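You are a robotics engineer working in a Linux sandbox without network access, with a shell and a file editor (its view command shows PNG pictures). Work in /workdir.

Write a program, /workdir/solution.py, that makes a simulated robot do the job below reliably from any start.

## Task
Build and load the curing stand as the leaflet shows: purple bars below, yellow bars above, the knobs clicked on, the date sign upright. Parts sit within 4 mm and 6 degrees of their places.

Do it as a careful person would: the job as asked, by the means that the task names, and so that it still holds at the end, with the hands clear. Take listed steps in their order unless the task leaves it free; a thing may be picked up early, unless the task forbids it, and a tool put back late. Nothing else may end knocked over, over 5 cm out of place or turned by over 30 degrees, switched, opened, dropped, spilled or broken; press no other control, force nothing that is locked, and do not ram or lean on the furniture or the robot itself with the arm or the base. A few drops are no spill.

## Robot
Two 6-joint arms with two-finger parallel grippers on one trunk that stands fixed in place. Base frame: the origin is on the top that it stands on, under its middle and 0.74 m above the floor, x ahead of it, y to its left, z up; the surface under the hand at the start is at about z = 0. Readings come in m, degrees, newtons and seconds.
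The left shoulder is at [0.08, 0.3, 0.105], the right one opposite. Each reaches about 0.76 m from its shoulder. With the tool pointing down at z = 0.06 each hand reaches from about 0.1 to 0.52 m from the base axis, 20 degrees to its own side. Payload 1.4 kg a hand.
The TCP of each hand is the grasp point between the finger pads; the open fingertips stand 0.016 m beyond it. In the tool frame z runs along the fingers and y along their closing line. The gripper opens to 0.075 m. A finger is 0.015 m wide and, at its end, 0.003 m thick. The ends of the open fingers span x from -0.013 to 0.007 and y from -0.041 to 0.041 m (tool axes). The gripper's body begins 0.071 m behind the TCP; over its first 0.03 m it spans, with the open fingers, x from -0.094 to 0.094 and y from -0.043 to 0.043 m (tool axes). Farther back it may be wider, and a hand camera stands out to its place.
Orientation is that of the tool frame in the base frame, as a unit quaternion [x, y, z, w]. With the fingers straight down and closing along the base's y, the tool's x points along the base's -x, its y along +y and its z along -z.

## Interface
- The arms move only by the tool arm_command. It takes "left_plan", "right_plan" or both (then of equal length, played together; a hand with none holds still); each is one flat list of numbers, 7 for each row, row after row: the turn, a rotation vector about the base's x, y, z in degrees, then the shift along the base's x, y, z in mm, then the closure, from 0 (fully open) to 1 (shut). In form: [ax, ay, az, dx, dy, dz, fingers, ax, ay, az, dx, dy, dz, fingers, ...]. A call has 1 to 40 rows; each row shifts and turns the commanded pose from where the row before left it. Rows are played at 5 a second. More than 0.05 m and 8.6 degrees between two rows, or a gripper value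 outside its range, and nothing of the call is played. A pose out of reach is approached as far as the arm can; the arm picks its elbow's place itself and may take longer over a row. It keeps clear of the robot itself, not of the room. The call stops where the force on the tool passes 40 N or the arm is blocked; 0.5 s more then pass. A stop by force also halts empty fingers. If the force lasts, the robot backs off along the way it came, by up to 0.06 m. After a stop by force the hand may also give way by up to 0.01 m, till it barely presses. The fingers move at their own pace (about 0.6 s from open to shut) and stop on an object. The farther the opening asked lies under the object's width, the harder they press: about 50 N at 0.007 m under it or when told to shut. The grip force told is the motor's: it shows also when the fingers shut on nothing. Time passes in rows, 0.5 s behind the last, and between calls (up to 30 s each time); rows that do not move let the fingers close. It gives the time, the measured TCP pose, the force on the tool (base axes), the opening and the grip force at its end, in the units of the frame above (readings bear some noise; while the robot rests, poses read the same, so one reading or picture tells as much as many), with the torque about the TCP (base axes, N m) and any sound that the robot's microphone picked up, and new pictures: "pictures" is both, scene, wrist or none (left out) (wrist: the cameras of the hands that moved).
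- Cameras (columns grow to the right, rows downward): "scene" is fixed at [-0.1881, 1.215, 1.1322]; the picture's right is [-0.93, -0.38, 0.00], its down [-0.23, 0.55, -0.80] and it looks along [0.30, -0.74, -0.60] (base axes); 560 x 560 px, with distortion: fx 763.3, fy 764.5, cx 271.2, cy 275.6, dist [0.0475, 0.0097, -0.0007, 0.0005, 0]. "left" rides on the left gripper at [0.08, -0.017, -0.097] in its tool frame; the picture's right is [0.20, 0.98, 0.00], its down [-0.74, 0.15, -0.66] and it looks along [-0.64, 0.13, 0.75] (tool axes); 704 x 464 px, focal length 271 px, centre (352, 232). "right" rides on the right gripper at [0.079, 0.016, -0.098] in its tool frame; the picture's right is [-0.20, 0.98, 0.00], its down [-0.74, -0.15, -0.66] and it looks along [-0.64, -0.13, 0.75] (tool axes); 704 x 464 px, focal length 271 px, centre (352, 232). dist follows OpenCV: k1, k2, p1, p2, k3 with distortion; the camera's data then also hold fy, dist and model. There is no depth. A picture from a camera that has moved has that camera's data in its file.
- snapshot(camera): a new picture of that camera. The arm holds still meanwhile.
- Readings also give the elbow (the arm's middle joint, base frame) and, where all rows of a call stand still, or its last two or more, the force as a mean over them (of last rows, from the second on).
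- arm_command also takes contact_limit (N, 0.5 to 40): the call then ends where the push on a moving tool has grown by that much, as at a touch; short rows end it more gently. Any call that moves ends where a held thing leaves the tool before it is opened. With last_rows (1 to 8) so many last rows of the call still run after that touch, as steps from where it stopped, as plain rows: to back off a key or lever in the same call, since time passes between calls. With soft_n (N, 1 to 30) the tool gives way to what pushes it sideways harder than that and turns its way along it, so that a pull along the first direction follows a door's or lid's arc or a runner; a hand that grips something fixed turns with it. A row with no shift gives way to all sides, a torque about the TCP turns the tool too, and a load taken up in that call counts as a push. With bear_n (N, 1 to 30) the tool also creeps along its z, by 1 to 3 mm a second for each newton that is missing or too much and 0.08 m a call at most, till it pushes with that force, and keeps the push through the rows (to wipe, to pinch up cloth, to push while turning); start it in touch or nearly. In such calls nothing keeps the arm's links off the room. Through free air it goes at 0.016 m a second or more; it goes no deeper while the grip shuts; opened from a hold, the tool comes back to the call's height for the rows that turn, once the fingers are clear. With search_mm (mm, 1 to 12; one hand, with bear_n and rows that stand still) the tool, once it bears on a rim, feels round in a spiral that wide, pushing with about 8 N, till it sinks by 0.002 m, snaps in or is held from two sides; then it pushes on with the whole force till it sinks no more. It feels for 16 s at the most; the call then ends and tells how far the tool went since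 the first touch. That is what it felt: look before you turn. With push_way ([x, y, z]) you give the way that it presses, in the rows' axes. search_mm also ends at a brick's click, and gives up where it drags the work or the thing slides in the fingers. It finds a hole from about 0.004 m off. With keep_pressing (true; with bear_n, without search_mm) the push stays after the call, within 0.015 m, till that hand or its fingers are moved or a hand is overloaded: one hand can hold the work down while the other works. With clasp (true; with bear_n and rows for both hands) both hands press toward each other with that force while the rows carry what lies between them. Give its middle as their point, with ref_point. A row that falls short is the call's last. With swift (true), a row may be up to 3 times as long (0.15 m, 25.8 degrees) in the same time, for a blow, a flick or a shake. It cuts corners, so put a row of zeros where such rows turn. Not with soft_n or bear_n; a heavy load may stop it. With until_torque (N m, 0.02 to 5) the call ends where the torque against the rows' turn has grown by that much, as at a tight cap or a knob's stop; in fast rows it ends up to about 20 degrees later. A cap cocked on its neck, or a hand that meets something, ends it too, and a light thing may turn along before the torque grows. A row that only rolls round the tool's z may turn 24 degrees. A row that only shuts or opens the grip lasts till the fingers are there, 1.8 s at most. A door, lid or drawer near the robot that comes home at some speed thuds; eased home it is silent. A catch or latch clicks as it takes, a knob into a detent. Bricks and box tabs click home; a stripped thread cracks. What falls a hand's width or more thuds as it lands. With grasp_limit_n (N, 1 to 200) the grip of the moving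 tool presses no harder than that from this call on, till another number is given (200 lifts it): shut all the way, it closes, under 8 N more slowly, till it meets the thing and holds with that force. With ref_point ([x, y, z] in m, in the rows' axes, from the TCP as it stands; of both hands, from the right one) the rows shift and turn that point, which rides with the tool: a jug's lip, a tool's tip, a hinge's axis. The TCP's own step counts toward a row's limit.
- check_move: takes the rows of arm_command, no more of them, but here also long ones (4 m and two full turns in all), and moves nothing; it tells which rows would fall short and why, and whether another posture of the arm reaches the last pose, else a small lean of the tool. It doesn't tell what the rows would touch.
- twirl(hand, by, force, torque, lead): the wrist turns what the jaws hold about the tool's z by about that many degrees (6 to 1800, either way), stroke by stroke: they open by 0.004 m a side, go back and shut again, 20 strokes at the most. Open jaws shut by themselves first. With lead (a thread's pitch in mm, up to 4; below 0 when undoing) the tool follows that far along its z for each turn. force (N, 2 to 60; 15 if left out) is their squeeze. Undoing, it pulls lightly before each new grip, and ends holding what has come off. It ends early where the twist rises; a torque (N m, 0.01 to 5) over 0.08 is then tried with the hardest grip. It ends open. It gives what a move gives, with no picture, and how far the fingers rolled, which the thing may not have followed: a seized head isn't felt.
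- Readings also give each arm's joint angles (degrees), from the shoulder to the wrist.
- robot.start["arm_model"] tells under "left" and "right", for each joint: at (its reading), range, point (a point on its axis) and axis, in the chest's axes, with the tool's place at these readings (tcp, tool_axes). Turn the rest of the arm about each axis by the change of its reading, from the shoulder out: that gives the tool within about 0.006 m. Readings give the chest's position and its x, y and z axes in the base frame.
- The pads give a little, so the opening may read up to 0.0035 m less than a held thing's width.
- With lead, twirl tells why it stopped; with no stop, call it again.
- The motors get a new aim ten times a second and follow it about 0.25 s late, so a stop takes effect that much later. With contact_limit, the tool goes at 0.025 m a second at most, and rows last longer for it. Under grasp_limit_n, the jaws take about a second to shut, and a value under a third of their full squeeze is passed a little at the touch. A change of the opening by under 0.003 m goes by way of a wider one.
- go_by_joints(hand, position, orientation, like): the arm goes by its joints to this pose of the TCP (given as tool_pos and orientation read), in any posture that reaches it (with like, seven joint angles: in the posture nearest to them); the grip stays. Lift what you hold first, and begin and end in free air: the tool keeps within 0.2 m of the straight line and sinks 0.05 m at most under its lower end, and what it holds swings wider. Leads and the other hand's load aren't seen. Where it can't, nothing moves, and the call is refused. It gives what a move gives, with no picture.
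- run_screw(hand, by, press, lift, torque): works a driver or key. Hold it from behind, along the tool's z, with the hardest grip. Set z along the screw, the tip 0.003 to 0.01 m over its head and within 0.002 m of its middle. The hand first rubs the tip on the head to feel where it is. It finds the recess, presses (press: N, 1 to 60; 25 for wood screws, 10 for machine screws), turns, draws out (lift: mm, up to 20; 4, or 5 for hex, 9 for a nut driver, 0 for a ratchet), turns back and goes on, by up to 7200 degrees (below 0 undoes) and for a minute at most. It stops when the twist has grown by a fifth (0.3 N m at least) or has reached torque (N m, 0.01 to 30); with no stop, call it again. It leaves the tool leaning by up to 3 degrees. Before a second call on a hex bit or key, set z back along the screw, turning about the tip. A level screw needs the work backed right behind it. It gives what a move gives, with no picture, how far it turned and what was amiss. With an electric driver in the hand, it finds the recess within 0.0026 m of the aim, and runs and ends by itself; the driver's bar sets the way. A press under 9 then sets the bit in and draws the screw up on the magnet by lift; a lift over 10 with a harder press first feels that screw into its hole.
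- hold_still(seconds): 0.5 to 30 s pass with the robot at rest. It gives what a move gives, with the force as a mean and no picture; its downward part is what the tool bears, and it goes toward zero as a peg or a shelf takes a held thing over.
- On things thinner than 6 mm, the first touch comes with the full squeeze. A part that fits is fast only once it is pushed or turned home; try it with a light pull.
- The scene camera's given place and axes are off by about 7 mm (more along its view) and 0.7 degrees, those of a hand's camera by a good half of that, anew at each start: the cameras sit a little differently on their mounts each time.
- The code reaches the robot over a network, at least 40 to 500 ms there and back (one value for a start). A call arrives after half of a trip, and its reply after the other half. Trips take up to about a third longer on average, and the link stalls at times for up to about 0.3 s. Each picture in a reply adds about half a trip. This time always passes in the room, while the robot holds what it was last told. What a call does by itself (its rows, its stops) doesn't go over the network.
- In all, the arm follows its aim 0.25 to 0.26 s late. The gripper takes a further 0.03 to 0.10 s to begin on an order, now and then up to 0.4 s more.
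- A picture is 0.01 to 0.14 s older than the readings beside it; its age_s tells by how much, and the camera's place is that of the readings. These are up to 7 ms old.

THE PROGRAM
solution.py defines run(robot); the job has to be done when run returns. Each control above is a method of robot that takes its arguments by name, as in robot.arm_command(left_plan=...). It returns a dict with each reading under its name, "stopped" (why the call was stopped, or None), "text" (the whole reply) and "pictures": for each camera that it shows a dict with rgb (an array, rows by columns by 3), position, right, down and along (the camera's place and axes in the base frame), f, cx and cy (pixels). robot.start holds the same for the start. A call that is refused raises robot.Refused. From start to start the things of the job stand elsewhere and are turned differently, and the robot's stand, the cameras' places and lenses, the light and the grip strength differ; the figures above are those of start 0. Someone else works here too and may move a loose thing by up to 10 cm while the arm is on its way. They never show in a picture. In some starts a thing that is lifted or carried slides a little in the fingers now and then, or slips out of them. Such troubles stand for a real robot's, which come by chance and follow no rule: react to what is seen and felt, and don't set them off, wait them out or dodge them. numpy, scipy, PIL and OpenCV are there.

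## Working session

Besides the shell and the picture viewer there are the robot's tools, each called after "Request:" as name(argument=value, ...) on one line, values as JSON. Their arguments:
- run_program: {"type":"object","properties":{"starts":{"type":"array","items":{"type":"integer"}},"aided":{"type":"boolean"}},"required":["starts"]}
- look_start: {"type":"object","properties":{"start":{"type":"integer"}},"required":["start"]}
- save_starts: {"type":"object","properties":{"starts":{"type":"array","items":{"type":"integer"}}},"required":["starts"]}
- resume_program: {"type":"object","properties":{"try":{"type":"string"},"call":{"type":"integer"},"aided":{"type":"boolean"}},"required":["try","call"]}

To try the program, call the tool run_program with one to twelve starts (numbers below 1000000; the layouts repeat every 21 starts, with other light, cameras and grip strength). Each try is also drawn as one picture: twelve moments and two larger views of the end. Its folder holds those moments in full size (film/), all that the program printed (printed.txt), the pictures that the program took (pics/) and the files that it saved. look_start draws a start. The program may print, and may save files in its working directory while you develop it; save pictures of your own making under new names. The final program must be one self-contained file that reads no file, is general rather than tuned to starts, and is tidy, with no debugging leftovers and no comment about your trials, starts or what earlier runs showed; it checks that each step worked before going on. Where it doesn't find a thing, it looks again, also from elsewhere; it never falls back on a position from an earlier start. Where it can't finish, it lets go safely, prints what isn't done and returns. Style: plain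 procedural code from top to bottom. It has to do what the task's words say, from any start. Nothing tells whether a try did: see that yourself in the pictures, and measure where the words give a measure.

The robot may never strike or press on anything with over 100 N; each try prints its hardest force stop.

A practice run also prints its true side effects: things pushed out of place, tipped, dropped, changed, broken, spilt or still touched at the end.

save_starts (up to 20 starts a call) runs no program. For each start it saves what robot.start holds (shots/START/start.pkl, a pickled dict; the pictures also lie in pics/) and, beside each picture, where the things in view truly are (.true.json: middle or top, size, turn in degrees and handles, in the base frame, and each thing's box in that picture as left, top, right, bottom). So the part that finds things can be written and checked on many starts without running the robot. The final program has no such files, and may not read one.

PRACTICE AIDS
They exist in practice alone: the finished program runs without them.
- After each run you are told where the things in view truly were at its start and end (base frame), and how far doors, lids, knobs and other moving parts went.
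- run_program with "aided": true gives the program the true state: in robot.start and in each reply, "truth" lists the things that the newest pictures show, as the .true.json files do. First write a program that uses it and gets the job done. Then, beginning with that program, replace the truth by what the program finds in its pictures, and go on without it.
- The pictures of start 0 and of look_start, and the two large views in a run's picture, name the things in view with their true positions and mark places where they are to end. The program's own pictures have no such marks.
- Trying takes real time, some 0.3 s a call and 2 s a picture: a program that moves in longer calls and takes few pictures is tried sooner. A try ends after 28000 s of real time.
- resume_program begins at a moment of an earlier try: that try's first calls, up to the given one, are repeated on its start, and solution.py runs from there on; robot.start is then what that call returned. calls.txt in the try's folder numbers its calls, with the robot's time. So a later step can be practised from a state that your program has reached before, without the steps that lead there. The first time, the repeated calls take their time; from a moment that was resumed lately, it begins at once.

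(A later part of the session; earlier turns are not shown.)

```bash
cd /workdir/src; cat s3_see.py s4_cal.py s5_find.py
```

```text
from s2_shapes import *


# ---------------------------------------------------------------- pictures and edge fits

def ramp(x, start, end):
    return np.clip((x - start) / (end - start), 0, 1)


def project(view, points):
    c = (points - view["C"][:3, 3]) @ view["C"][:3, :3]
    return c[..., :2] / np.maximum(c[..., 2:], 1e-3) * view["f"] + view["centre"]


def in_frame(view, uv, border=0):
    return ((uv >= border) & (uv <= np.array(view["open"].shape[::-1]) - 1 - border)).all(-1)


def rays(view, uv):
    return unit(np.concatenate([(uv - view["centre"]) / view["f"], np.ones(uv.shape[:-1] + (1,))], -1)) @ view["C"][:3, :3].T


def silhouette(view, things, grow=0):
    mask = np.zeros(view["open"].shape, np.uint8)
    for thing in things:
        for corners in SHAPES[thing["kind"]]["solids"]:
            points = apply(thing["T"], corners)
            if ((points - view["C"][:3, 3]) @ view["C"][:3, 2]).min() > 0.005:
                cv2.fillConvexPoly(mask, cv2.convexHull(project(view, points).round().astype(np.int32)), 1)
    return cv2.dilate(mask, np.ones((2 * grow + 1,) * 2, np.uint8)) > 0


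def hand_parts(view):
    half = view["width"] / 2
    return [dict(kind=kind, T=view["tool"] @ shift(0, y, 0)) for kind, y in (("finger", half), ("thumb", -half), ("palm", 0))]


def place_view(view):
    """Works out where the hand and its camera were, by the present calibration."""
    view["tool"] = tool_of(view["hand"], true_joints(view["hand"], view["read"]))
    view["C"] = view["tool"] @ ARMS[view["hand"]]["mount"]


def make_view(reply, hand):
    """A hand's picture with the table's tint taken out, and how like each material its pixels are."""
    picture = reply["pictures"][hand]
    image = cv2.GaussianBlur(picture["rgb"].astype(np.float32), (0, 0), 0.6)
    view = dict(hand=hand, read=told_joints(reply, hand), width=reply[hand + "_gripper_width"],
                f=picture["f"], centre=np.array([picture["cx"], picture["cy"]]) - 0.5, open=image[..., 0] >= 0)
    place_view(view)
    view["open"] = ~silhouette(view, hand_parts(view), 7)
    way = rays(view, np.dstack(np.meshgrid(np.arange(image.shape[1]), np.arange(image.shape[0]))))
    ground = view["C"][:2, 3] + way[..., :2] * view["C"][2, 3] / np.maximum(-way[..., 2:], 1e-3)
    soft = cv2.GaussianBlur(image, (0, 0), 0.7)
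    log = np.log(soft + 8)
    warmth, green = log[..., 0] - log[..., 2], log[..., 1] - (log[..., 0] + log[..., 2]) / 2
    grey = view["open"] & (np.abs(warmth - 0.1) < 0.35) & (np.abs(green) < 0.07) & (soft[..., 1] > 35) & (soft.max(2) < 235)
    table = grey & (np.abs(ground - [0.27, 0.05]) < [0.27, 0.65]).all(-1)
    table = table if table.sum() > 500 else grey
    tint, level = np.ones(3, np.float32), 120.0
    if table.any():
        table &= warmth <= np.percentile(warmth[table], 60)
        tint, level = np.median(soft[table] / soft[table][:, 1:2], axis=0), float(np.median(soft[table][:, 1]))
    R, G, B = cv2.split(soft / tint)
    chroma, hue = (R - B) / (0.5 * level + 0.5 * R), (G - B) / np.maximum(R - B, 4)
    warm = ramp(chroma, 0.14, 0.30) * ramp(hue, 0.30, 0.42)
    purple = ramp((np.minimum(R, 0.55 * B + 0.45 * R) - G) / (R + 25), 0.01, 0.045) * ramp(chroma, 0.55, 0.4)
    red = ramp(chroma, 0.2, 0.45) * ramp(hue, 0.33, 0.22) * ramp((R - G) / (R + 10), 0.25, 0.4)
    view["image"] = image / tint
    dark = ramp(np.abs(chroma), 0.3, 0.14) * ramp(G / level, 0.75, 0.45)
    like = dict(warm=warm, purple=purple, red=red, yellow=warm * (0.5 + 0.5 * ramp(hue, 0.64, 0.74)),
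                dark=dark, paper=ramp(G / level, 0.8, 1.9))
    view["like"] = {material: (255 * values).astype(np.uint8) for material, values in like.items()}
    return view


def hidden(eye, points, thing, grow):
    """Which of the points lie behind the thing, grown by so much, as seen from the eye."""
    shape, back = SHAPES[thing["kind"]], inv(thing["T"])
    eye = back[:3, :3] @ eye + back[:3, 3]
    sight = apply(back, points) - eye
    toward = shape["middles"] - eye
    near = (toward**2).sum(1) - (unit(sight) @ toward.T) ** 2 < (np.linalg.norm(shape["halves"], axis=1) + 0.003) ** 2
    out = np.zeros(len(points), bool)
    for k in np.nonzero(near.any(0))[0]:
        faces, i = shape["planes"][k], np.nonzero(near[:, k] & ~out)[0]
        rate = sight[i] @ faces[:, :3].T
        t = (grow - faces[:, :3] @ eye - faces[:, 3]) / np.where(np.abs(rate) < 1e-12, 1e-12, rate)
        out[i] = np.where(rate < 0, t, 0).max(1) < np.where(rate >= 0, t, 1).min(1)
    return out


def seen_edges(view, thing, others):
    """The thing's edge points in the picture, their outward normals, and how a step shifts them."""
    shape, T, C = SHAPES[thing["kind"]], thing["T"], view["C"]
    facing = np.einsum("nkj,nj->nk", shape["normals"], (inv(T) @ C[:, 3])[:3] - shape["points"]) > 0
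    i = np.nonzero((facing[:, 0] != facing[:, 1]) | (shape["sharp"] & facing[:, 0]))[0]
    points = apply(T, shape["points"][i])
    ok = in_frame(view, project(view, points), 4) & ((points - C[:3, 3]) @ C[:3, 2] > 0.02)
    ok[ok] = ~hidden(C[:3, 3], points[ok], thing, -0.0002)
    for other in others:
        if other is not thing and ok.any():
            ok[ok] = ~hidden(C[:3, 3], points[ok], other, 0.0008)
    i, points = i[ok], points[ok]
    uv = project(view, points)
    along = unit(project(view, points + 1e-4 * shape["tangents"][i] @ T[:3, :3].T) - uv)
    normal = along[:, ::-1] * [-1, 1]
    outward = project(view, points + 1e-4 * shape["normals"][i].sum(1) @ T[:3, :3].T) - uv
    normal *= np.where((outward * normal).sum(1) < 0, -1, 1)[:, None]
    c = (points - C[:3, 3]) @ C[:3, :3]
    slide = np.c_[normal, -(normal * c[:, :2]).sum(1) / c[:, 2]] * (view["f"] / c[:, 2:]) @ C[:3, :3].T
    return dict(index=i, uv=uv, normal=normal, outline=facing[i, 0] != facing[i, 1],
                J=np.c_[np.cross(points - T[:3, 3], slide), slide])


def across(image, edges, reach):
    """The image's values along each edge point's normal, in steps of half a pixel."""
    steps = np.arange(-reach - 1, reach + 1.1, 0.5)[:, None]
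    normal, total = edges["normal"][:, None], 0
    for aside in (-1, 0, 1):
        xy = (edges["uv"][:, None] + steps * normal + aside * normal[..., ::-1] * [-1, 1]).astype(np.float32)
        total = total + cv2.remap(image, xy, None, cv2.INTER_CUBIC, borderMode=cv2.BORDER_REPLICATE) / 3
    return total


def edge_strength(view, edges, reach):
    colours = across(view["image"], edges, reach)
    return np.linalg.norm(colours[:, 2:] - colours[:, :-2], axis=2)[:, 1:-1]


def edge_offsets(view, edges, sigma):
    """How far along its normal the nearest strong edge lies from each point, and its weight."""
    reach = int(2.5 * sigma + 2)
    G = edge_strength(view, edges, reach)
    steps = np.arange(-reach + 0.5, reach, 0.5)
    peaks = (G[:, 1:-1] >= G[:, :-2]) & (G[:, 1:-1] > G[:, 2:])
    score = peaks * np.sqrt(G[:, 1:-1]) * np.exp(-0.5 * (steps / sigma) ** 2)
    n, j = np.arange(len(G)), score.argmax(1)
    before, top, after = G[n, j], G[n, j + 1], G[n, j + 2]
    offset = steps[j] + peaks[n, j] * 0.25 * (before - after) / np.minimum(before - 2 * top + after, -1e-6)
    return offset, peaks[n, j] * ramp(top, 2, 14) / (1 + (offset / (0.6 * sigma)) ** 2) ** 2


def likeness(view, kind):
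    return view["like"][MATERIAL.get(kind, "warm")] / np.float32(255)


def edges_in(views, thing, others):
    """For each view, the seen edges of the thing and of what rides on it (kinds and poses in its frame)."""
    group = [thing] + [dict(kind=kind, T=thing["T"] @ T) for kind, T in thing.get("riders", ())]
    for view in views:
        for member in group:
            if thing["kind"] == "jaws":
                edges = seen_edges(view, thing if view["width"] > 0.07 else dict(thing, kind="shut jaws"), [])
            else:
                edges = seen_edges(view, member, list(others) + group[1:] + group[:member is not thing] + hand_parts(view))
            if len(edges["uv"]) >= 5:
                yield view, dict(edges, kind=member["kind"], J=edges["J"] @ carried_to(member["T"][:3, 3] - thing["T"][:3, 3]))


def search_pose(views, thing, sigma, others):
    """Tries many poses round the thing's and keeps the one whose edges lie best on the pictures'."""
    tables, J = [], []
    for view, edges in edges_in(views, thing, others):
        strength = edge_strength(view, edges, 30)
        table = strength / (strength + 15) * np.where(edges["outline"], 1.0, 0.5)[:, None]
        if thing["kind"] != "jaws":
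            like = across(likeness(view, edges["kind"]), edges, 30)
            table += 0.7 * (like[:, :-4] - like[:, 4:]) * edges["outline"][:, None]
        tables.append(table.astype(np.float32))
        J.append(edges["J"] * sigma)
    if not tables:
        return
    some = slice(None, None, 1 + sum(map(len, J)) // 700)
    table, J = np.vstack(tables)[some], np.vstack(J)[some]
    best, size = np.zeros((1, 6)), np.sqrt((J**2).sum(1).mean())
    for scale in (1.3, 0.6, 0.3, 0.15, 0.07):
        blurred = cv2.GaussianBlur(table, (0, 1), max(1.0, 0.4 * scale * size))
        tries = np.vstack([best, best[RANDOM.integers(len(best), size=500)] + scale * RANDOM.normal(size=(500, 6))])
        columns = np.clip(np.rint(2 * tries @ J.T + 60), 0, 120).astype(int)
        score = 120 * blurred[np.arange(len(J)), columns].mean(1) - 0.5 * (tries**2).sum(1)
        best = tries[np.argsort(-score)[:5]]
    thing["T"] = moved(thing["T"], best[0] * sigma)


def edge_terms(view, edges, sigma):
    """Normal equations for the step that brings the edges onto the picture's."""
    offset, weight = edge_offsets(view, edges, sigma)
    weight = weight * min(1, 150 / len(weight)) / (0.6 * sigma) ** 2
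    return edges["J"].T @ (edges["J"] * weight[:, None]), edges["J"].T @ (weight * offset)


def agreement(views, thing, others):
    """How well the pictures bear out the thing's outline and colour (0 to 1), and how much of it they show."""
    marks = [np.zeros(0)]
    for view, edges in edges_in(views, thing, others):
        mark = ramp(edge_offsets(view, edges, 2.2)[1], 0.05, 0.4)
        if thing["kind"] != "jaws":
            mark = mark * ramp(across(likeness(view, edges["kind"]), edges, 3)[:, :6].max(1), 0.05, 0.4)
        marks.append(mark[edges["outline"]])
    marks = np.concatenate(marks)
    return marks.sum() / (len(marks) + 2), len(marks)


def fit(views, thing, sigma, others=(), search=True):
    """Moves the thing, by about sigma at most, onto its edges in the views; gives the agreement."""
    first = thing["T"]
    if search:
        search_pose(views, thing, sigma, others)
    for width in (2.0, 1.5, 1.0, 0.8):
        H, g = np.diag(1 / sigma**2), step_between(thing["T"], first) / sigma**2
        for view, edges in edges_in(views, thing, others):
            terms = edge_terms(view, edges, width)
            H, g = H + terms[0], g + terms[1]
        thing["T"] = moved(thing["T"], np.linalg.solve(H, g))
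    thing["doubt"] = np.sqrt(np.diag(np.linalg.inv(H)))
    thing["match"], thing["shown"] = agreement(views, thing, others)
    return thing["match"]


def refit(views, thing, sigma, others):
    """A fitted copy of the thing; a far-off pose is taken only where it matches clearly better than a close one."""
    close, far = dict(thing), dict(thing)
    return far if fit(views, far, 3 * sigma, others) > fit(views, close, sigma, others) + 0.08 else close
from s3_see import *


# ---------------------------------------------------------------- calibration

# For each arm: six joint offsets, a step of its camera and a step of its foot.
CALIBRATION_SIGMA = np.tile(np.r_[0.8, 0.45, 0.6, 2.5, 2.5, 2.5, spread(0.15, 0.15, 0.5, 0.5), spread(0.2, 0.01, 7, 2.5)], 2)
CALIBRATION = np.zeros(36)
PLAY = spread(0.12, 0.12, 0.5, 0.5)


def calibrate_mount(hand, views):
    """Finds the camera's true place on the hand from the outline of the open and shut fingers."""
    views = [dict(view, C=np.eye(4)) for view in views if view["hand"] == hand and not 0.002 < view["width"] < 0.07]
    tries = [dict(kind="jaws", T=inv(ARMS[hand]["mount"])) for _ in range(2)]
    best = max(tries, key=lambda jaws: fit(views, jaws, spread(0.2, 0.2, 3, 4.5)))
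    fit(views, best, spread(0.2, 0.2, 2, 2), search=False)
    ARMS[hand]["mount"] = inv(best["T"])
    return best["match"]


def camera_jacobian(view):
    """How the view's camera moves with the calibration values."""
    hand, J = view["hand"], np.zeros((6, 36))
    k = 18 * list(SIDE).index(hand)
    nudged = tool_of(hand, true_joints(hand, view["read"]) + 0.01 * np.eye(6)) @ ARMS[hand]["mount"]
    J[:, k:k + 6] = np.array([step_between(view["C"], C) for C in nudged]).T / 0.01
    J[:3, k + 6:k + 9] = J[3:, k + 9:k + 12] = view["tool"][:3, :3]
    J[:, k + 12:k + 18] = carried_to(view["C"][:3, 3] - ARMS[hand]["foot"][:3, 3])
    return J


def adjust_arms(step, views):
    CALIBRATION[:] += step
    for hand, values in zip(SIDE, step.reshape(2, 18)):
        arm = ARMS[hand]
        arm.update(offsets=arm["offsets"] + values[:6], mount=moved(arm["mount"], values[6:12]), foot=moved(arm["foot"], values[12:]))
    for view in views:
        place_view(view)


def calibration_prior():
    return np.diag(CALIBRATION_SIGMA**-2), -CALIBRATION / CALIBRATION_SIGMA**2


def find_features(view):
    grey = np.clip(view["image"].mean(2), 0, 255).astype(np.uint8)
    sift = cv2.SIFT_create(2000, contrastThreshold=0.012, enable_precise_upscale=True)
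    keys, codes = sift.detectAndCompute(grey, view["open"].astype(np.uint8))
    if len(keys) < 2:
        return np.zeros((2, 2)), np.zeros((2, 128), np.float32)
    return np.array([key.pt for key in keys]), np.sqrt(codes / codes.sum(1, keepdims=True))


def match_features(views, features, band):
    """Pairs of views with the pixels that show the same spots; the sight lines may miss by band radians."""
    pairs = []
    for i, j in zip(*np.triu_indices(len(views), 1)):
        (a, b), (uv_a, codes_a), (uv_b, codes_b) = (views[i], views[j]), features[i], features[j]
        ray_a, ray_b, line = rays(a, uv_a), rays(b, uv_b), unit(b["C"][:3, 3] - a["C"][:3, 3])
        near = np.abs(unit(np.cross(line, ray_a)) @ ray_b.T) < band
        near &= np.arccos(ray_b @ line) > np.arccos(ray_a @ line)[:, None] - band
        unlike = np.where(near, 1 - codes_a @ codes_b.T, 1.0)
        two, nearest = np.partition(unlike, 1, axis=1)[:, :2], unlike.argmin(1)
        clear = (two[:, 0] < np.minimum(0.6 * two[:, 1], 0.13)) & (unlike.argmin(0)[nearest] == np.arange(len(nearest)))
        if clear.sum() >= 10:
            uv_a, uv_b = uv_a[clear], uv_b[nearest[clear]]
            flat = [(uv - view["centre"]) / view["f"] for uv, view in ((uv_a, a), (uv_b, b))]
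            good = cv2.findEssentialMat(*flat, np.eye(3), cv2.USAC_ACCURATE, 0.999, 1 / a["f"])[1]
            if good is not None and good.sum() >= 10:
                pairs.append((a, b, uv_a[good.ravel() > 0], uv_b[good.ravel() > 0]))
    return pairs


def feature_terms(pairs, sigma):
    """Normal equations for the calibration step that makes the sight lines to the same spots meet."""
    H, g = np.zeros((36, 36)), np.zeros(36)
    for a, b, uv_a, uv_b in pairs:
        ray_a, ray_b, line = rays(a, uv_a), rays(b, uv_b), b["C"][:3, 3] - a["C"][:3, 3]
        side_a, side_b, normal = np.cross(ray_b, line), np.cross(line, ray_a), np.cross(ray_a, ray_b)
        size = np.sqrt((side_a**2).sum(1) + (side_b**2).sum(1)) + 1e-9
        miss = normal @ line / size
        J = np.c_[np.cross(ray_a, side_a), -normal] @ camera_jacobian(a) + np.c_[np.cross(ray_b, side_b), normal] @ camera_jacobian(b)
        J = J / size[:, None]
        weight = min(1, 30 / len(miss)) / (1 + (miss / sigma) ** 2) ** 2 / (0.5 * sigma) ** 2
        H, g = H + J.T @ (J * weight[:, None]), g - J.T @ (weight * miss)
    return H, g


def calibrate_by_features(views):
    features = [find_features(view) for view in views]
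    for band, sigmas in ((0.18, (6, 4, 3, 2, 1.5, 1, 1, 0.7, 0.7)), (0.04, (1, 1, 0.7, 0.7, 0.5, 0.5, 0.4, 0.4))):
        pairs = match_features(views, features, band)
        for sigma in np.radians(sigmas):
            (H0, g0), (H, g) = calibration_prior(), feature_terms(pairs, sigma)
            adjust_arms(np.linalg.solve(H0 + H, g0 + g), views)
    return pairs


def calibrate_by_things(views, things, pairs):
    """Refines the calibration and the places of things on the table together, on their edges."""
    size = 36 + 3 * len(things)
    for width in (3.5, 3.0, 2.5, 2.0, 1.5, 1.2, 1.0):
        H, g = np.diag(np.r_[np.zeros(36), np.tile([0.05, 0.005, 0.005], len(things)) ** -2.0]), np.zeros(size)
        for terms in (calibration_prior(), feature_terms(pairs, np.radians(0.8))):
            H[:36, :36], g[:36] = H[:36, :36] + terms[0], g[:36] + terms[1]
        for view in views:
            camera = np.c_[camera_jacobian(view), np.zeros((6, size - 36)), np.eye(6)]
            A, b = np.diag(np.r_[np.zeros(size), PLAY**-2]), np.zeros(size + 6)
            for k, thing in enumerate(things):
                for _, edges in edges_in([view], thing, things):
                    J = -carried_to(thing["T"][:3, 3] - view["C"][:3, 3]) @ camera
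                    J[2:5, 36 + 3 * k:39 + 3 * k] += np.eye(3)
                    terms = edge_terms(view, edges, width)
                    A, b = A + J.T @ terms[0] @ J, b + J.T @ terms[1]
            play = A[:size, size:] @ np.linalg.inv(A[size:, size:])
            H, g = H + A[:size, :size] - play @ A[size:, :size], g + b[:size] - play @ b[size:]
        step = np.linalg.solve(H, g)
        adjust_arms(step[:36], views)
        for thing, values in zip(things, step[36:].reshape(-1, 3)):
            thing["T"] = moved(thing["T"], np.r_[0, 0, values, 0])
from s4_cal import *


# ---------------------------------------------------------------- finding things

CELL = 0.004
GROUND = np.stack(np.meshgrid(np.arange(-0.08, 0.68, CELL), np.arange(-1.0, 0.8, CELL), [0.0], indexing="ij"), -1)[:, :, 0]
STANDING = shift(0, 0, 0.0296)
# The ways in which a thing can rest on the table; the first is the one that it is laid out in.
BAR_RESTS = [STANDING, shift(0, 0, 0.0122) @ turn(X, 90), shift(0, 0, 0.0441) @ turn(Y, 90)]
RESTS = {"purple": BAR_RESTS, "yellow": BAR_RESTS, "leaflet": [turn(Y, 30)],
         "post": [shift(0, 0, 0.006), shift(-0.063, 0, 0.01) @ turn(Y, 90)]}
YAWS = {"base": np.arange(0, 360, 5), "post": np.arange(0, 360, 6), "knob": [0], "leaflet": [-3, 0, 3]}


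def from_above(views, kind, heights, known):
    """For each height, a map of how like the kind's material the spots look, where no known thing covers them."""
    total = np.zeros((len(heights),) + GROUND.shape[:2] + (2,), np.float32)
    for view in views:
        free = view["open"] & ~silhouette(view, known)
        layers = np.dstack([likeness(view, kind) * free, free]).astype(np.float32)
        for k, z in enumerate(heights):
            total[k] += cv2.remap(layers, project(view, GROUND + [0, 0, z]).astype(np.float32), None, cv2.INTER_LINEAR)
    return total[..., 0] / (total[..., 1] + 0.2)


def likely_poses(views, kind, rest, known, count, where):
    """The poses at which the thing's shape best fills a patch of its colour, with their scores."""
    corners = apply(rest, np.vstack(SHAPES[kind]["solids"]))
    heights = min(corners[:, Z].max(), 0.11) * np.array([0.15, 0.45, 0.62, 0.9])
    maps = from_above(views, kind, heights, known)
    steps = CELL * np.arange(-(n := int(np.linalg.norm(corners[:, :2], axis=1).max() / CELL) + 4), n + 1)
    patch = np.stack(np.meshgrid(steps, steps, heights, indexing="ij"), -1)
    gap = gaps(patch.reshape(-1, 3), dict(kind=kind, T=rest)).reshape(patch.shape[:3])
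    inside, round_it = gap < 0, (gap > 0.003) & (gap < 0.013)
    template = (inside / inside.sum() - 0.7 * round_it / round_it.sum()).astype(np.float32)
    yaws, scores = YAWS.get(kind, np.arange(0, 180, 6)), []
    for yaw in yaws:
        turned = cv2.warpAffine(template, cv2.getRotationMatrix2D((n, n), float(yaw), 1), template.shape[:2])
        scores.append(sum(cv2.filter2D(layer, -1, turned[..., k], borderType=cv2.BORDER_CONSTANT) for k, layer in enumerate(maps)))
    best = np.max(scores, 0) * where
    i, j = np.nonzero((best >= cv2.dilate(best, np.ones((7, 7)))) & (best > 0.08))
    order = np.argsort(-best[i, j])[:count]
    return [(best[i, j], shift(*GROUND[i, j]) @ turn(Z, yaws[np.argmax([s[i, j] for s in scores])]) @ rest) for i, j in zip(i[order], j[order])]


def overlap(thing, other):
    return (gaps(apply(thing["T"], SHAPES[thing["kind"]]["points"][::5] * 0.9), other) < 0).mean() > 0.05


def contents(thing):
    """The single things that a found thing consists of."""
    if thing["kind"] == "holder":
        return [thing, dict(kind="sign", T=thing["T"] @ shift(0, 0, 0.008))]
    if thing["kind"] == "full rack":
        return [dict(thing, kind="rack")] + [dict(kind="post", T=thing["T"] @ shift(x / 1000, 0, 0.006)) for x in RACK_HOLES]
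    return [thing]


def find(views, kind, count, known, rests=1, where=True):
    """Up to so many things of that kind that stand on the table besides the known ones."""
    found, tries = [], []
    for rest in RESTS.get(kind, [np.eye(4)])[:rests]:
        for score, T in likely_poses(views, kind, rest, known, count + 4, where):
            tries.append(dict(kind=kind, T=T, score=score))
            fit(views, tries[-1], spread(0.01, 2 if kind in ("base", "deck") else 6, 6, 0.01), known)
            if kind == "holder":
                tries[-1]["match"] = (tries[-1]["match"] + agreement(views, contents(tries[-1])[1], known + tries[-1:])[0]) / 2
    while len(found) < count and tries:
        best = max(tries, key=lambda thing: thing["score"] * thing["match"])
        found.append(best)
        tries = [thing for thing in tries if thing is not best and not overlap(thing, best)]
    for thing in found:
        fit(views, thing, spread(0.01, 3, 3, 0.01), known + found)
    return found


def leaflet_line(pairs):
    """The cells along the foot of the leaning leaflets, from the spots on them that two views show."""
    feet = [np.zeros(0)]
    for a, b, uv_a, uv_b in pairs:
        ray_a, ray_b, line = rays(a, uv_a), rays(b, uv_b), b["C"][:3, 3] - a["C"][:3, 3]
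        normal = np.cross(ray_a, ray_b)
        spots = a["C"][:3, 3] + ray_a * ((np.cross(line, ray_b) * normal).sum(1) / (normal**2).sum(1))[:, None]
        feet.append((spots @ [1, 0, -np.tan(np.radians(30))])[(spots[:, Z] > 0.03) & (spots[:, Z] < 0.3)])
    votes = (np.abs(np.concatenate(feet) - GROUND[:, :1, X]) < 0.008).sum(1) * (GROUND[:, 0, X] > 0.4)
    return np.abs(GROUND[..., X] - GROUND[votes.argmax(), 0, X]) < 0.015


def map_clutter(views, known):
    """For each cell, how far it is from the wooden things on the table that are no part of the job."""
    wood = from_above(views, "clutter", [0.02, 0.045], known).min(0) > 0.55
    for thing in known:
        wood[wood] = gaps(GROUND[wood] + [0, 0, 0.02], thing) > (0.1 if thing["kind"] == "leaflet" else 0.02)
    _, labels, stats, _ = cv2.connectedComponentsWithStats(wood.astype(np.uint8))
    wood &= stats[labels, cv2.CC_STAT_AREA] > 60
    return CELL * (cv2.distanceTransform((~wood).astype(np.uint8), cv2.DIST_L2, 5) - 1)
```

```bash
cd /workdir/src; cat s6_plan.py s7_move.py
```

```text
from s5_find import *


# ---------------------------------------------------------------- keeping clear

THINGS = []
BARRED = {hand: [] for hand in SIDE}  # postures in which an arm would meet the robot's body
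CLUTTER = np.ones(GROUND.shape[:2])
CLUTTER_TOP = 0.1
OPEN = 0.075
FAR = 0.04  # gaps wider than this are not told apart
PARKED = np.array([-45.0, -22, 90, 75, 90, 0])
# Balls (x, y, z, radius) that fill one finger, and the rest of the left hand with its camera.
FINGER_BALLS = np.array([[x, y, z, r] for z, back, outer, r in
                         ((15.5, -2.6, 1.8, 1), (6, -11.4, 3.1, 1), (-3, -19, 5, 1), (-13, -28, 6.5, 2), (-25, -38, 11.5, 2),
                          (-37, -47, 16.5, 3), (-50, -58, 22, 3), (-66, -88, 22, 5))
                         for x in np.linspace(back + 1, 6, 2 + int(-back / 14)) for y in (0, outer - 1)]) / 1000
HAND_BALLS = np.array([[x, y, -79, 15] for x in np.linspace(-82, -5, 5) for y in (-31, -10, 10, 31)]
                      + [[-44, 0, z, r] for z, r in ((-110, 33), (-135, 33), (-165, 40), (-200, 42), (-240, 45))]
                      + [[x, -x / 6, -116, 13] for x in (0, 20, 40, 60)] + [[90, -18, -112, 22]]) / 1000
# Balls along the arm, as shares of the shoulder, the elbow and the forearm's end.
LINK_BALLS = np.array([[t, 1 - t, 0] for t in (0.4, 0.2, 0)] + [[0, 1 - t, t] for t in (0.2, 0.4, 0.6, 0.8)])


def balls_of(hand, q, width, load):
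    """Middles and radii of balls that fill the arm, its hand and its load at joint angles q."""
    frames = arm_frames(hand, q)
    balls = np.vstack([FINGER_BALLS, FINGER_BALLS * [1, -1, 1, 1], HAND_BALLS * [1, SIDE[hand], 1, 1]])
    if load:
        points = apply(load["grip"], SHAPES[load["kind"]]["points"][::4])
        balls = np.vstack([balls, np.c_[points, np.zeros(len(points))]])
    sides = np.r_[np.repeat([0.5, -0.5], len(FINGER_BALLS)), np.zeros(len(balls) - 2 * len(FINGER_BALLS))]
    middles = balls[:, :3] + np.multiply.outer(width, np.outer(sides, [0, 1, 0]))
    links = LINK_BALLS @ np.stack([F[..., :3, 3] for F in frames[:3]], -2)
    return np.concatenate([apply(frames[-1], middles), links], -2), np.r_[balls[:, 3], [0.045] * len(LINK_BALLS)]


def without(*left_out):
    return [thing for thing in THINGS if not any(thing is skip for skip in left_out)]


def obstacles(hand, *left_out):
    other = "left" if hand == "right" else "right"
    parked = dict(kind="parked arm", T=FOOT[other] @ turn(Z, PARKED[0] * SENSE[other][0]))
    return without(*left_out) + [parked]


def free_space(points, radii, things):
    """The gap that each ball leaves to the things and the clutter."""
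    radii = np.broadcast_to(radii, points.shape[:-1])
    cells = np.clip(np.rint((points[..., :2] - GROUND[0, 0, :2]) / CELL).astype(int), 0, np.array(CLUTTER.shape) - 1)
    gap = np.hypot(np.maximum(CLUTTER[cells[..., 0], cells[..., 1]], 0), np.maximum(points[..., Z] - CLUTTER_TOP, 0)) - radii
    x, y, z, reach = *np.moveaxis(points, -1, 0).copy(), radii + FAR
    for thing in things:
        corners = apply(thing["T"], np.vstack(SHAPES[thing["kind"]]["solids"]))
        low, high = corners.min(0), corners.max(0)
        near = (y > low[Y] - reach) & (y < high[Y] + reach) & (x > low[X] - reach) & (x < high[X] + reach) & (z < high[Z] + reach)
        if near.any():
            gap[near] = np.minimum(gap[near], gaps(points[near], thing) - radii[near])
    return np.minimum(gap, FAR)


def clearance(hand, q, width, things, load=None):
    """The least gap round the arm at joint angles q; the fingertips and the load may come close to the table."""
    points, radii = balls_of(hand, q, width, load)
    height = (points[..., Z] - radii) * np.where(radii < 0.0015, 5, 1)
    from_elbow = apply(inv(arm_frames(hand, q)[1]), points[..., :-len(LINK_BALLS), :])
    from_elbow[..., Z] -= np.clip(from_elbow[..., Z], -0.264, 0)
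    to_upper_arm = np.linalg.norm(from_elbow, axis=-1) - radii[:-len(LINK_BALLS)] - 0.045
    return np.minimum(np.minimum(free_space(points, radii, things), height).min(-1), to_upper_arm.min(-1))


def densify(hand, corners):
    """Joint angles along a path through these ones, a small step apart."""
    path = [corners[0]]
    for a, b in zip(corners, corners[1:]):
        count = 1 + int(np.abs((b - a) * [1.5, 1.5, 1.5, 1, 1, 0.5]).max() / 3)
        path += list(np.linspace(a, b, count + 1)[1:])


def find_path(hand, start, end, width, things, load=None):
    """A path of joint angles that keeps clear of the things, by way of raised postures where needed; or None."""
    ends = np.array([start, end])
    end_gaps, end_places = clearance(hand, ends, width, things, load), tool_of(hand, ends)[:, :3, 3]
    best, best_slack = None, -1
    for attempt in range(60):
        raised = ends.copy()
        raised[:, 1:5] = [-20, 85, 62, 90]
        share = np.full((2, 1), attempt / 5) if attempt < 6 else RANDOM.uniform(0.1, 1.1, (2, 6))
        vias = ends + share * (raised - ends) + (attempt >= 12) * RANDOM.normal(size=(2, 6)) * [8, 6, 6, 8, 10, 25]
        path = densify(hand, [start, *np.clip(vias, np.minimum(LOW + 6, ends), np.maximum(HIGH - 6, ends)), end])
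        away = np.linalg.norm(tool_of(hand, path)[:, None, :3, 3] - end_places, axis=-1)
        gap = clearance(hand, path, width, things, load)
        wanted = np.minimum((end_gaps - 0.004 + 0.15 * away).min(1), 0.028)
        slack = (gap - wanted).min()
        if slack > best_slack and gap.min() > min(0.005, end_gaps.min() - 0.002):
            best, best_slack = path, slack
        if best_slack >= 0:
            break
    return best


# ---------------------------------------------------------------- grips and places

def grips(width, spots, leans, facing=np.eye(4), slant=0):
    """Grips across that width with the pads' ends at these spots of a part, leaning about the closing line.

    With a slant, the part is let go as deep in the slot as it goes at that angle, and drops the rest.
    """
    release = shift(0, 0.0003, 0.012 - 0.00135 / np.tan(np.radians(slant))) @ turn(X, slant) if slant else np.eye(4)
    return [(width / 1000, abs(spot[X]) / 50 + slant / 6, release,
             shift(*np.array(spot) / 1000) @ facing @ turn(Y, -lean) @ DOWN @ shift(0, 0, -0.009)) for spot in spots for lean in leans]


def part(all_grips, same, entry, anchor, places, rise=0.045):
    """A kind of part: its grips, the turns that leave it the same, how deep it sits, on what, where, and how high it is lifted."""
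    widths, costs, releases, poses = map(np.array, zip(*all_grips))
    return dict(widths=widths, costs=costs - costs.min(), releases=releases, grips=poses,
                same=same, entry=entry, anchor=anchor, places=places, rise=rise)


HALF_TURNS = turn(Z, np.array([0, 180]))
ALL_ROUND = turn(Z, np.arange(0, 360, 20))
BAR_TURNS = np.vstack([HALF_TURNS, HALF_TURNS @ turn(X, 180)])
BAR_GRIPS = (grips(24.4, [(0, 0, 8), (-22, 0, 8), (22, 0, 8)], range(-45, 46, 15)) + grips(24.4, [(0, 0, 16), (-22, 0, 16), (22, 0, 16)], (52, 60))
             + grips(59.2, [(0, 0, 0), (-18, 0, 0), (18, 0, 0)], range(-60, 61, 15), turn(X, 90)))
SIGN_GRIPS = [grip for slant in (11, 14, 17) for grip in grips(4, [(0, 0, 39), (-18, 0, 39), (18, 0, 39)], range(-40, 51, 10), slant=slant)]
POCKETS = [shift(x, 0, 0) @ turn(Z, 90) @ STANDING for x in (-0.072, -0.024, 0.024, 0.072)]
HOLES = [shift(x / 1000, y / 1000, 0) for x, y in CORNERS]
# The leaflet's steps, in their order. The sign goes in aslant, so that the hand stays clear of the deck above it.
PARTS = {
    "purple": part(BAR_GRIPS, BAR_TURNS, 0.006, "base", shift(0, 0, 0.02) @ POCKETS),
    "post": part(grips(20, [(0, 0, 80)], range(-20, 91, 10)), ALL_ROUND, 0.014, "base", shift(0, 0, 0.006) @ HOLES),
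    "deck": part(grips(24, [(x, y, 11) for x in (0, -48, 48) for y in (-40, 40)], range(-30, 31, 10)), HALF_TURNS, 0.024, "base",
                 [shift(0, 0, 0.108)], rise=0.036),
    "knob": part(grips(23, [(0, 0, 12)], range(-20, 61, 10)), ALL_ROUND, 0.012, "deck", shift(0, 0, 0.0124) @ HOLES),
    "yellow": part(BAR_GRIPS, BAR_TURNS, 0.006, "deck", shift(0, 0, 0.012) @ POCKETS),
    "sign": part(SIGN_GRIPS, HALF_TURNS, 0.012, "base", [shift(0, -0.074, 0.008)], rise=0.03),
}


def rate_grips(hand, kind, T, things, spare=0.014):
    """Ratings and tool poses for the part at pose T, by way of turning it and by grip; below 0 where one cannot be had."""
    tools = T @ PARTS[kind]["same"][:, None] @ PARTS[kind]["grips"]
    q = joints_of(hand, up(tools, PARTS[kind]["rise"] * np.array([0.1, 0.5, 1])[:, None, None]))
    slack = room(hand, q).min(0)
    rating, ok = np.full(slack.shape, -1.0), (slack > 2) & (tools[..., Z, Z] < -0.3)
    for posture in BARRED[hand]:
        ok &= np.abs(q[0] - posture).max(-1) > 5
    if ok.any():
        grip = np.nonzero(ok)[1]
        gap = clearance(hand, q[:, ok], np.minimum(PARTS[kind]["widths"][grip] + spare, OPEN), things).min(0)
        strain = ramp(q[0, ok, 2], 65, 35) + np.abs(q[0, ok, 4] - 90) / 90 + 0.5 * (1 + tools[ok][:, Z, Z]) + PARTS[kind]["costs"][grip]
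        eyes, mouth = (up(tools[ok], 0.02) @ ARMS[hand]["mount"])[:, :3, 3], up(T, PARTS[kind]["entry"] + 0.004).reshape(-1, 4, 4)[0, :3, 3]
        blind = np.any([hidden(mouth, eyes, thing, 0.002) for thing in things], axis=0)
        rating[ok] = np.where(gap > 0.003, 4 + 2 * ramp(gap, 0.002, 0.012) + ramp(slack[ok], 3, 12) - strain - 0.7 * blind, -1)
    return rating, tools


def best_ways(hand, options):
    """For each grip, the best rating and its tool pose among these ratings and tool poses."""
    ratings, tools = (np.vstack(column) for column in zip(*options))
    return dict(hand=hand, ratings=ratings.max(0), tools=tools[ratings.argmax(0), np.arange(ratings.shape[1])])


def rate_picks(hand, thing):
    """The best way to take the thing with each grip. The shutting jaws may also turn a bar into line."""
    options = [rate_grips(hand, thing["kind"], thing["T"], obstacles(hand, thing))]
    for twist in (-15, 15, -25, 25, -35, 35, -45, 45) if thing["kind"] in ("purple", "yellow") and abs(thing["T"][Z, Z]) > 0.9 else ():
        T = moved(thing["T"], np.r_[0, 0, np.radians(twist), 0, 0, 0])
        if free_space(apply(T, BAR["points"]), 0, obstacles(hand, thing)).min() > 0.004:
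            rating, tools = rate_grips(hand, thing["kind"], T, obstacles(hand), OPEN)
            options.append((rating * (0.7 - abs(twist) / 150), tools))
    return dict(best_ways(hand, options), thing=thing)


def rate_puts(hand, thing, T, place=None):
    return dict(best_ways(hand, [rate_grips(hand, thing["kind"], T, obstacles(hand, thing))]), thing=thing, place=place)


def the(kind):
    return next(thing for thing in THINGS if thing["kind"] == kind)


def place_pose(kind, place):
    return the(PARTS[kind]["anchor"])["T"] @ PARTS[kind]["places"][place]


def free_places(kind):
    return sorted(set(range(len(PARTS[kind]["places"]))) - {thing.get("place") for thing in THINGS if thing["kind"] == kind})


def best_move(picks, puts, chance=0.0):
    """The best pair of a pick and a put with the same hand and grip; chance shuffles the ratings."""
    best = dict(rating=0)
    for pick in picks:
        for put in puts:
            both = pick["ratings"] + put["ratings"] + RANDOM.uniform(0, chance, len(put["ratings"]))
            rating = both * (np.minimum(pick["ratings"], put["ratings"]) > 0) * (pick["hand"] == put["hand"])
            k = rating.argmax()
            if rating[k] > best["rating"]:
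                best = dict(rating=rating[k], hand=pick["hand"], thing=pick["thing"], place=put["place"],
                            grip=k, take=pick["tools"][k], put=put["tools"][k])
    return best


def plan_relay(picks, puts, chance):
    """A move to a free spot on the table, if possible one from where the next move reaches a place."""
    best, thing = dict(rating=0), picks[0]["thing"]
    rests = RESTS.get(thing["kind"], [np.eye(4)])[thing["kind"] == "post":]
    for attempt in range(1500):
        if not rests or (attempt > 300 and best["rating"] > 20):
            break
        spot = shift(*RANDOM.uniform([0.08, -0.55], [0.52, 0.55]), 0) @ turn(Z, RANDOM.uniform(0, 360)) @ rests[attempt % len(rests)]
        if free_space(apply(spot, SHAPES[thing["kind"]]["points"][::3]), 0, without(thing)).min() > 0.018:
            ways = [rate_puts(hand, thing, spot) for hand in SIDE]
            move = best_move(picks, ways, chance)
            if move["rating"] > 0:
                move["rating"] = move["rating"] / 2 + 2 * best_move(ways, puts)["rating"]
                best = max(best, move, key=lambda option: option["rating"])
    return best


def plan_move(kind, chance):
    """The next move for a part of that kind: to a free place if one grip can do that, else to a better spot."""
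    loose = [thing for thing in THINGS if thing["kind"] == kind and "place" not in thing]
    if not loose:
        raise RuntimeError(f"no loose {kind} part is in sight")
    picks = [[rate_picks(hand, thing) for hand in SIDE] for thing in loose]
    puts = [rate_puts(hand, loose[0], place_pose(kind, place) @ PARTS[kind]["releases"], place) for hand in SIDE for place in free_places(kind)]
    move = best_move(sum(picks, []), puts, chance)
    if move["rating"] == 0:
        move = plan_relay(max(picks, key=lambda pair: max(pick["ratings"].max() for pick in pair)), puts, chance)
    if move["rating"] == 0:
        raise RuntimeError(f"no hand can move the {kind} part")
    return move
from s6_plan import *


# ---------------------------------------------------------------- moving

STIFFNESS = np.radians([80, 80, 80, 10, 10, 10])  # N m for each degree between a joint and its aim
# Friction holds each joint short of its aim; a dying wobble of the aim lets the joints settle on it.
SWAY = np.array([1, -1, 1, 1, 1, 1])
WOBBLE = np.outer([0.9, -0.9, 0.9, -0.9, 0.8, -0.8, 0.7, -0.7, 0.6, -0.6, 0.5, -0.5, 0.4, -0.4, 0.3, -0.3, 0], SWAY)


def note(reply):
    for hand, arm in ARMS.items():
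        arm.update(read=told_joints(reply, hand), width=reply[hand + "_gripper_width"])
        arm["heard"] = arm.get("heard", "") + str(reply.get("heard") or "")
    return reply


def take_stock(reply, hand):
    """Takes the hand's pose in this reply for its commanded pose."""
    note(reply)
    ARMS[hand].update(command=told_tool(reply, hand), aim=told_joints(reply, hand), droop=np.zeros(6))


def joints_now(hand):
    return true_joints(hand, ARMS[hand]["read"])


def tool_now(hand):
    return tool_of(hand, joints_now(hand))


def rows_for(hand, poses):
    """Rows from the commanded pose through these poses, none of them too long."""
    rows = []
    for before, pose in zip([ARMS[hand]["command"], *poses], poses):
        step = step_between(before, pose)
        count = 1 + int(max(np.linalg.norm(step[:3]) / np.radians(8), np.linalg.norm(step[3:]) / 0.045))
        rows += [[*np.degrees(step[:3] / count), *(1000 * step[3:] / count), 1 - ARMS[hand]["opening"] / OPEN]] * count
    return rows


def in_reach(robot, hand, tool):
    """Asks the robot whether the arm gets to that pose without meeting its body; bars the posture if not."""
    goal = read_joints(hand, joints_of(hand, tool))
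    raised = np.r_[goal[0], PARKED[1:5], goal[5]]
    poses = tool_of(hand, np.vstack([np.linspace(ARMS[hand]["aim"], raised, 8), np.linspace(raised, goal, 4)])[1:], told=True)
    steps = [step_between(A, B) for A, B in zip([ARMS[hand]["command"], *poses], poses)]
    text = robot.check_move(**{hand + "_plan": np.ravel([[*np.degrees(s[:3]), *(1000 * s[3:]), 0.3] for s in steps]).tolist()})["text"]
    dbg('  reach', text[:200]) if 'every row' not in text else None
    if f"{len(steps)} (row" in text:
        BARRED[hand].append(joints_of(hand, tool))
    return f"{len(steps)} (row" not in text


def send(robot, hand, aims, opening=None, picture=False):
    """Plays a row for each of these joint readings, with the jaws told to take that opening."""
    arm, aims = ARMS[hand], np.array(aims)
    if np.isnan(aims).any():
        raise RuntimeError("a pose is out of reach")
    arm.update(aim=aims[-1], opening=arm["opening"] if opening is None else opening)
    stretch = np.minimum(7.2 * np.exp((34.6 - aims[:, 2]) / 9), 10)  # a nearly straight arm falls short
    poses = tool_of(hand, aims + np.outer(stretch, [0, 0.55, -1, 0.55, 0, 0]), told=True)
    rows, arm["command"] = rows_for(hand, poses), poses[-1]
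    for first in range(0, len(rows), 40):
        plan = {hand + "_plan": np.ravel(rows[first:first + 40]).tolist()}
        reply = note(robot.arm_command(**plan, pictures="wrist" if picture else "none"))
        if reply["stopped"] or "out of reach" in reply["text"]:
            take_stock(reply, hand)
            raise RuntimeError(f"the {hand} arm was stopped: {reply['stopped'] or 'a pose is out of reach'}")
    return reply


def paced(hand, path, speed=1.0):
    """Aims along a path of true joint angles, slow at both ends."""
    if np.isnan(path).any():
        raise RuntimeError("a pose is out of reach")
    path = np.vstack([ARMS[hand]["aim"], read_joints(hand, path[1:])])
    tools = tool_of(hand, path, told=True)
    steps = np.array([step_between(A, B) for A, B in zip(tools, tools[1:])])
    cost = np.maximum(np.linalg.norm(steps[:, :3], axis=1) / np.radians(5), np.linalg.norm(steps[:, 3:], axis=1) / 0.028)
    along = np.r_[0, np.cumsum(cost + 1e-6)] / speed
    marks = along[-1] * (1 - np.cos(np.linspace(0, np.pi, int(1.55 * along[-1]) + 3)[1:])) / 2
    return np.array([np.interp(marks, along, column) for column in path.T]).T


def slide(robot, hand, goal):
    """Moves the tool slowly and straight to the goal."""
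    start = tool_now(hand)
    step = step_between(start, goal)
    line = joints_of(hand, np.array([moved(start, share * step) for share in np.linspace(0, 1, 6)]))
    send(robot, hand, paced(hand, line + ARMS[hand]["droop"], 0.4))


def travel(robot, hand, goal, opening=None, load=None):
    """Takes the arm, and the load in its hand, round the things to these true joint angles."""
    if np.isnan(goal).any():
        raise RuntimeError("a pose is out of reach")
    path = find_path(hand, joints_now(hand), goal, max(ARMS[hand]["width"], opening or 0), obstacles(hand, load), load)
    if path is None:
        raise RuntimeError(f"the {hand} arm finds no way")
    ARMS[hand]["droop"] = np.zeros(6)
    send(robot, hand, paced(hand, path), opening)


def settle(robot, hand, goal, within=0.0009):
    """Brings the tool onto a goal that is close by, and learns how far the arm droops there."""
    arm, wanted = ARMS[hand], read_joints(hand, joints_of(hand, goal))
    for _ in range(4):
        send(robot, hand, wanted + arm["droop"] + WOBBLE)
        miss = step_between(tool_now(hand), goal)
        if np.linalg.norm(miss[3:]) < within:
            break
        arm["droop"] = np.clip(arm["droop"] + 0.65 * np.clip(wanted - arm["read"], -1.5, 1.5), -3, 3)
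    dbg('  settle', _, miss[3:] * 1e3, np.degrees(miss[:3]), 'droop', arm['droop'], 'q', arm['read'].round())
    return np.linalg.norm(miss[3:])


def ease(robot, hand, goal, pace=0.002, circle=0.0, force=0.0):
    """Goes straight to the goal, wobbling and circling, and there pushes down with that force; gives the height left."""
    start = tool_now(hand)
    step = step_between(start, goal)
    count = 3 + int(np.linalg.norm(step[3:]) / pace)
    rows = np.arange(1, count + 8)
    poses = [moved(start, min(k / count, 1) * step + size * np.r_[0, 0, 5 * np.sin(0.6 * k), np.cos(k), np.sin(k), 0])
             for k, size in zip(rows, circle * ramp(rows, 0, 3) * ramp(rows, count + 4, count))]
    q = joints_of(hand, np.array(poses))
    sink = (goal[Z, 3] - tool_of(hand, q[-1] + 0.01 * np.eye(6))[:, Z, 3]) / np.radians(0.01)
    aims = read_joints(hand, q) + ARMS[hand]["droop"] + np.outer(ramp(rows, count - 1, count + 5), force * sink / STIFFNESS)
    reply = send(robot, hand, aims + np.outer(0.6 * (-1) ** rows * (rows < rows[-1]), SWAY))
    dbg('  ease', force, circle * 1e3, step_between(goal, tool_now(hand))[3:] * 1e3, np.degrees(step_between(goal, tool_now(hand))[:3]), 'F', np.array(reply[hand + '_ft_force']), reply.get('heard', ''))
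    return tool_now(hand)[Z, 3] - goal[Z, 3]


def relax(robot, hand):
    """Takes the push off by aiming at where the arm is."""
    aim, read = ARMS[hand]["aim"], ARMS[hand]["read"]
    send(robot, hand, np.linspace(aim, read, 3 + int(np.abs(aim - read).max() / 3))[1:])


def set_jaws(robot, hand, opening):
    send(robot, hand, [ARMS[hand]["aim"]] * 3, opening)


def look(robot, hand):
    return make_view(send(robot, hand, [ARMS[hand]["aim"]], picture=True), hand)


def park(robot, hand):
    if np.abs(ARMS[hand]["aim"] - PARKED).max() > 3:
        travel(robot, hand, true_joints(hand, PARKED))
```

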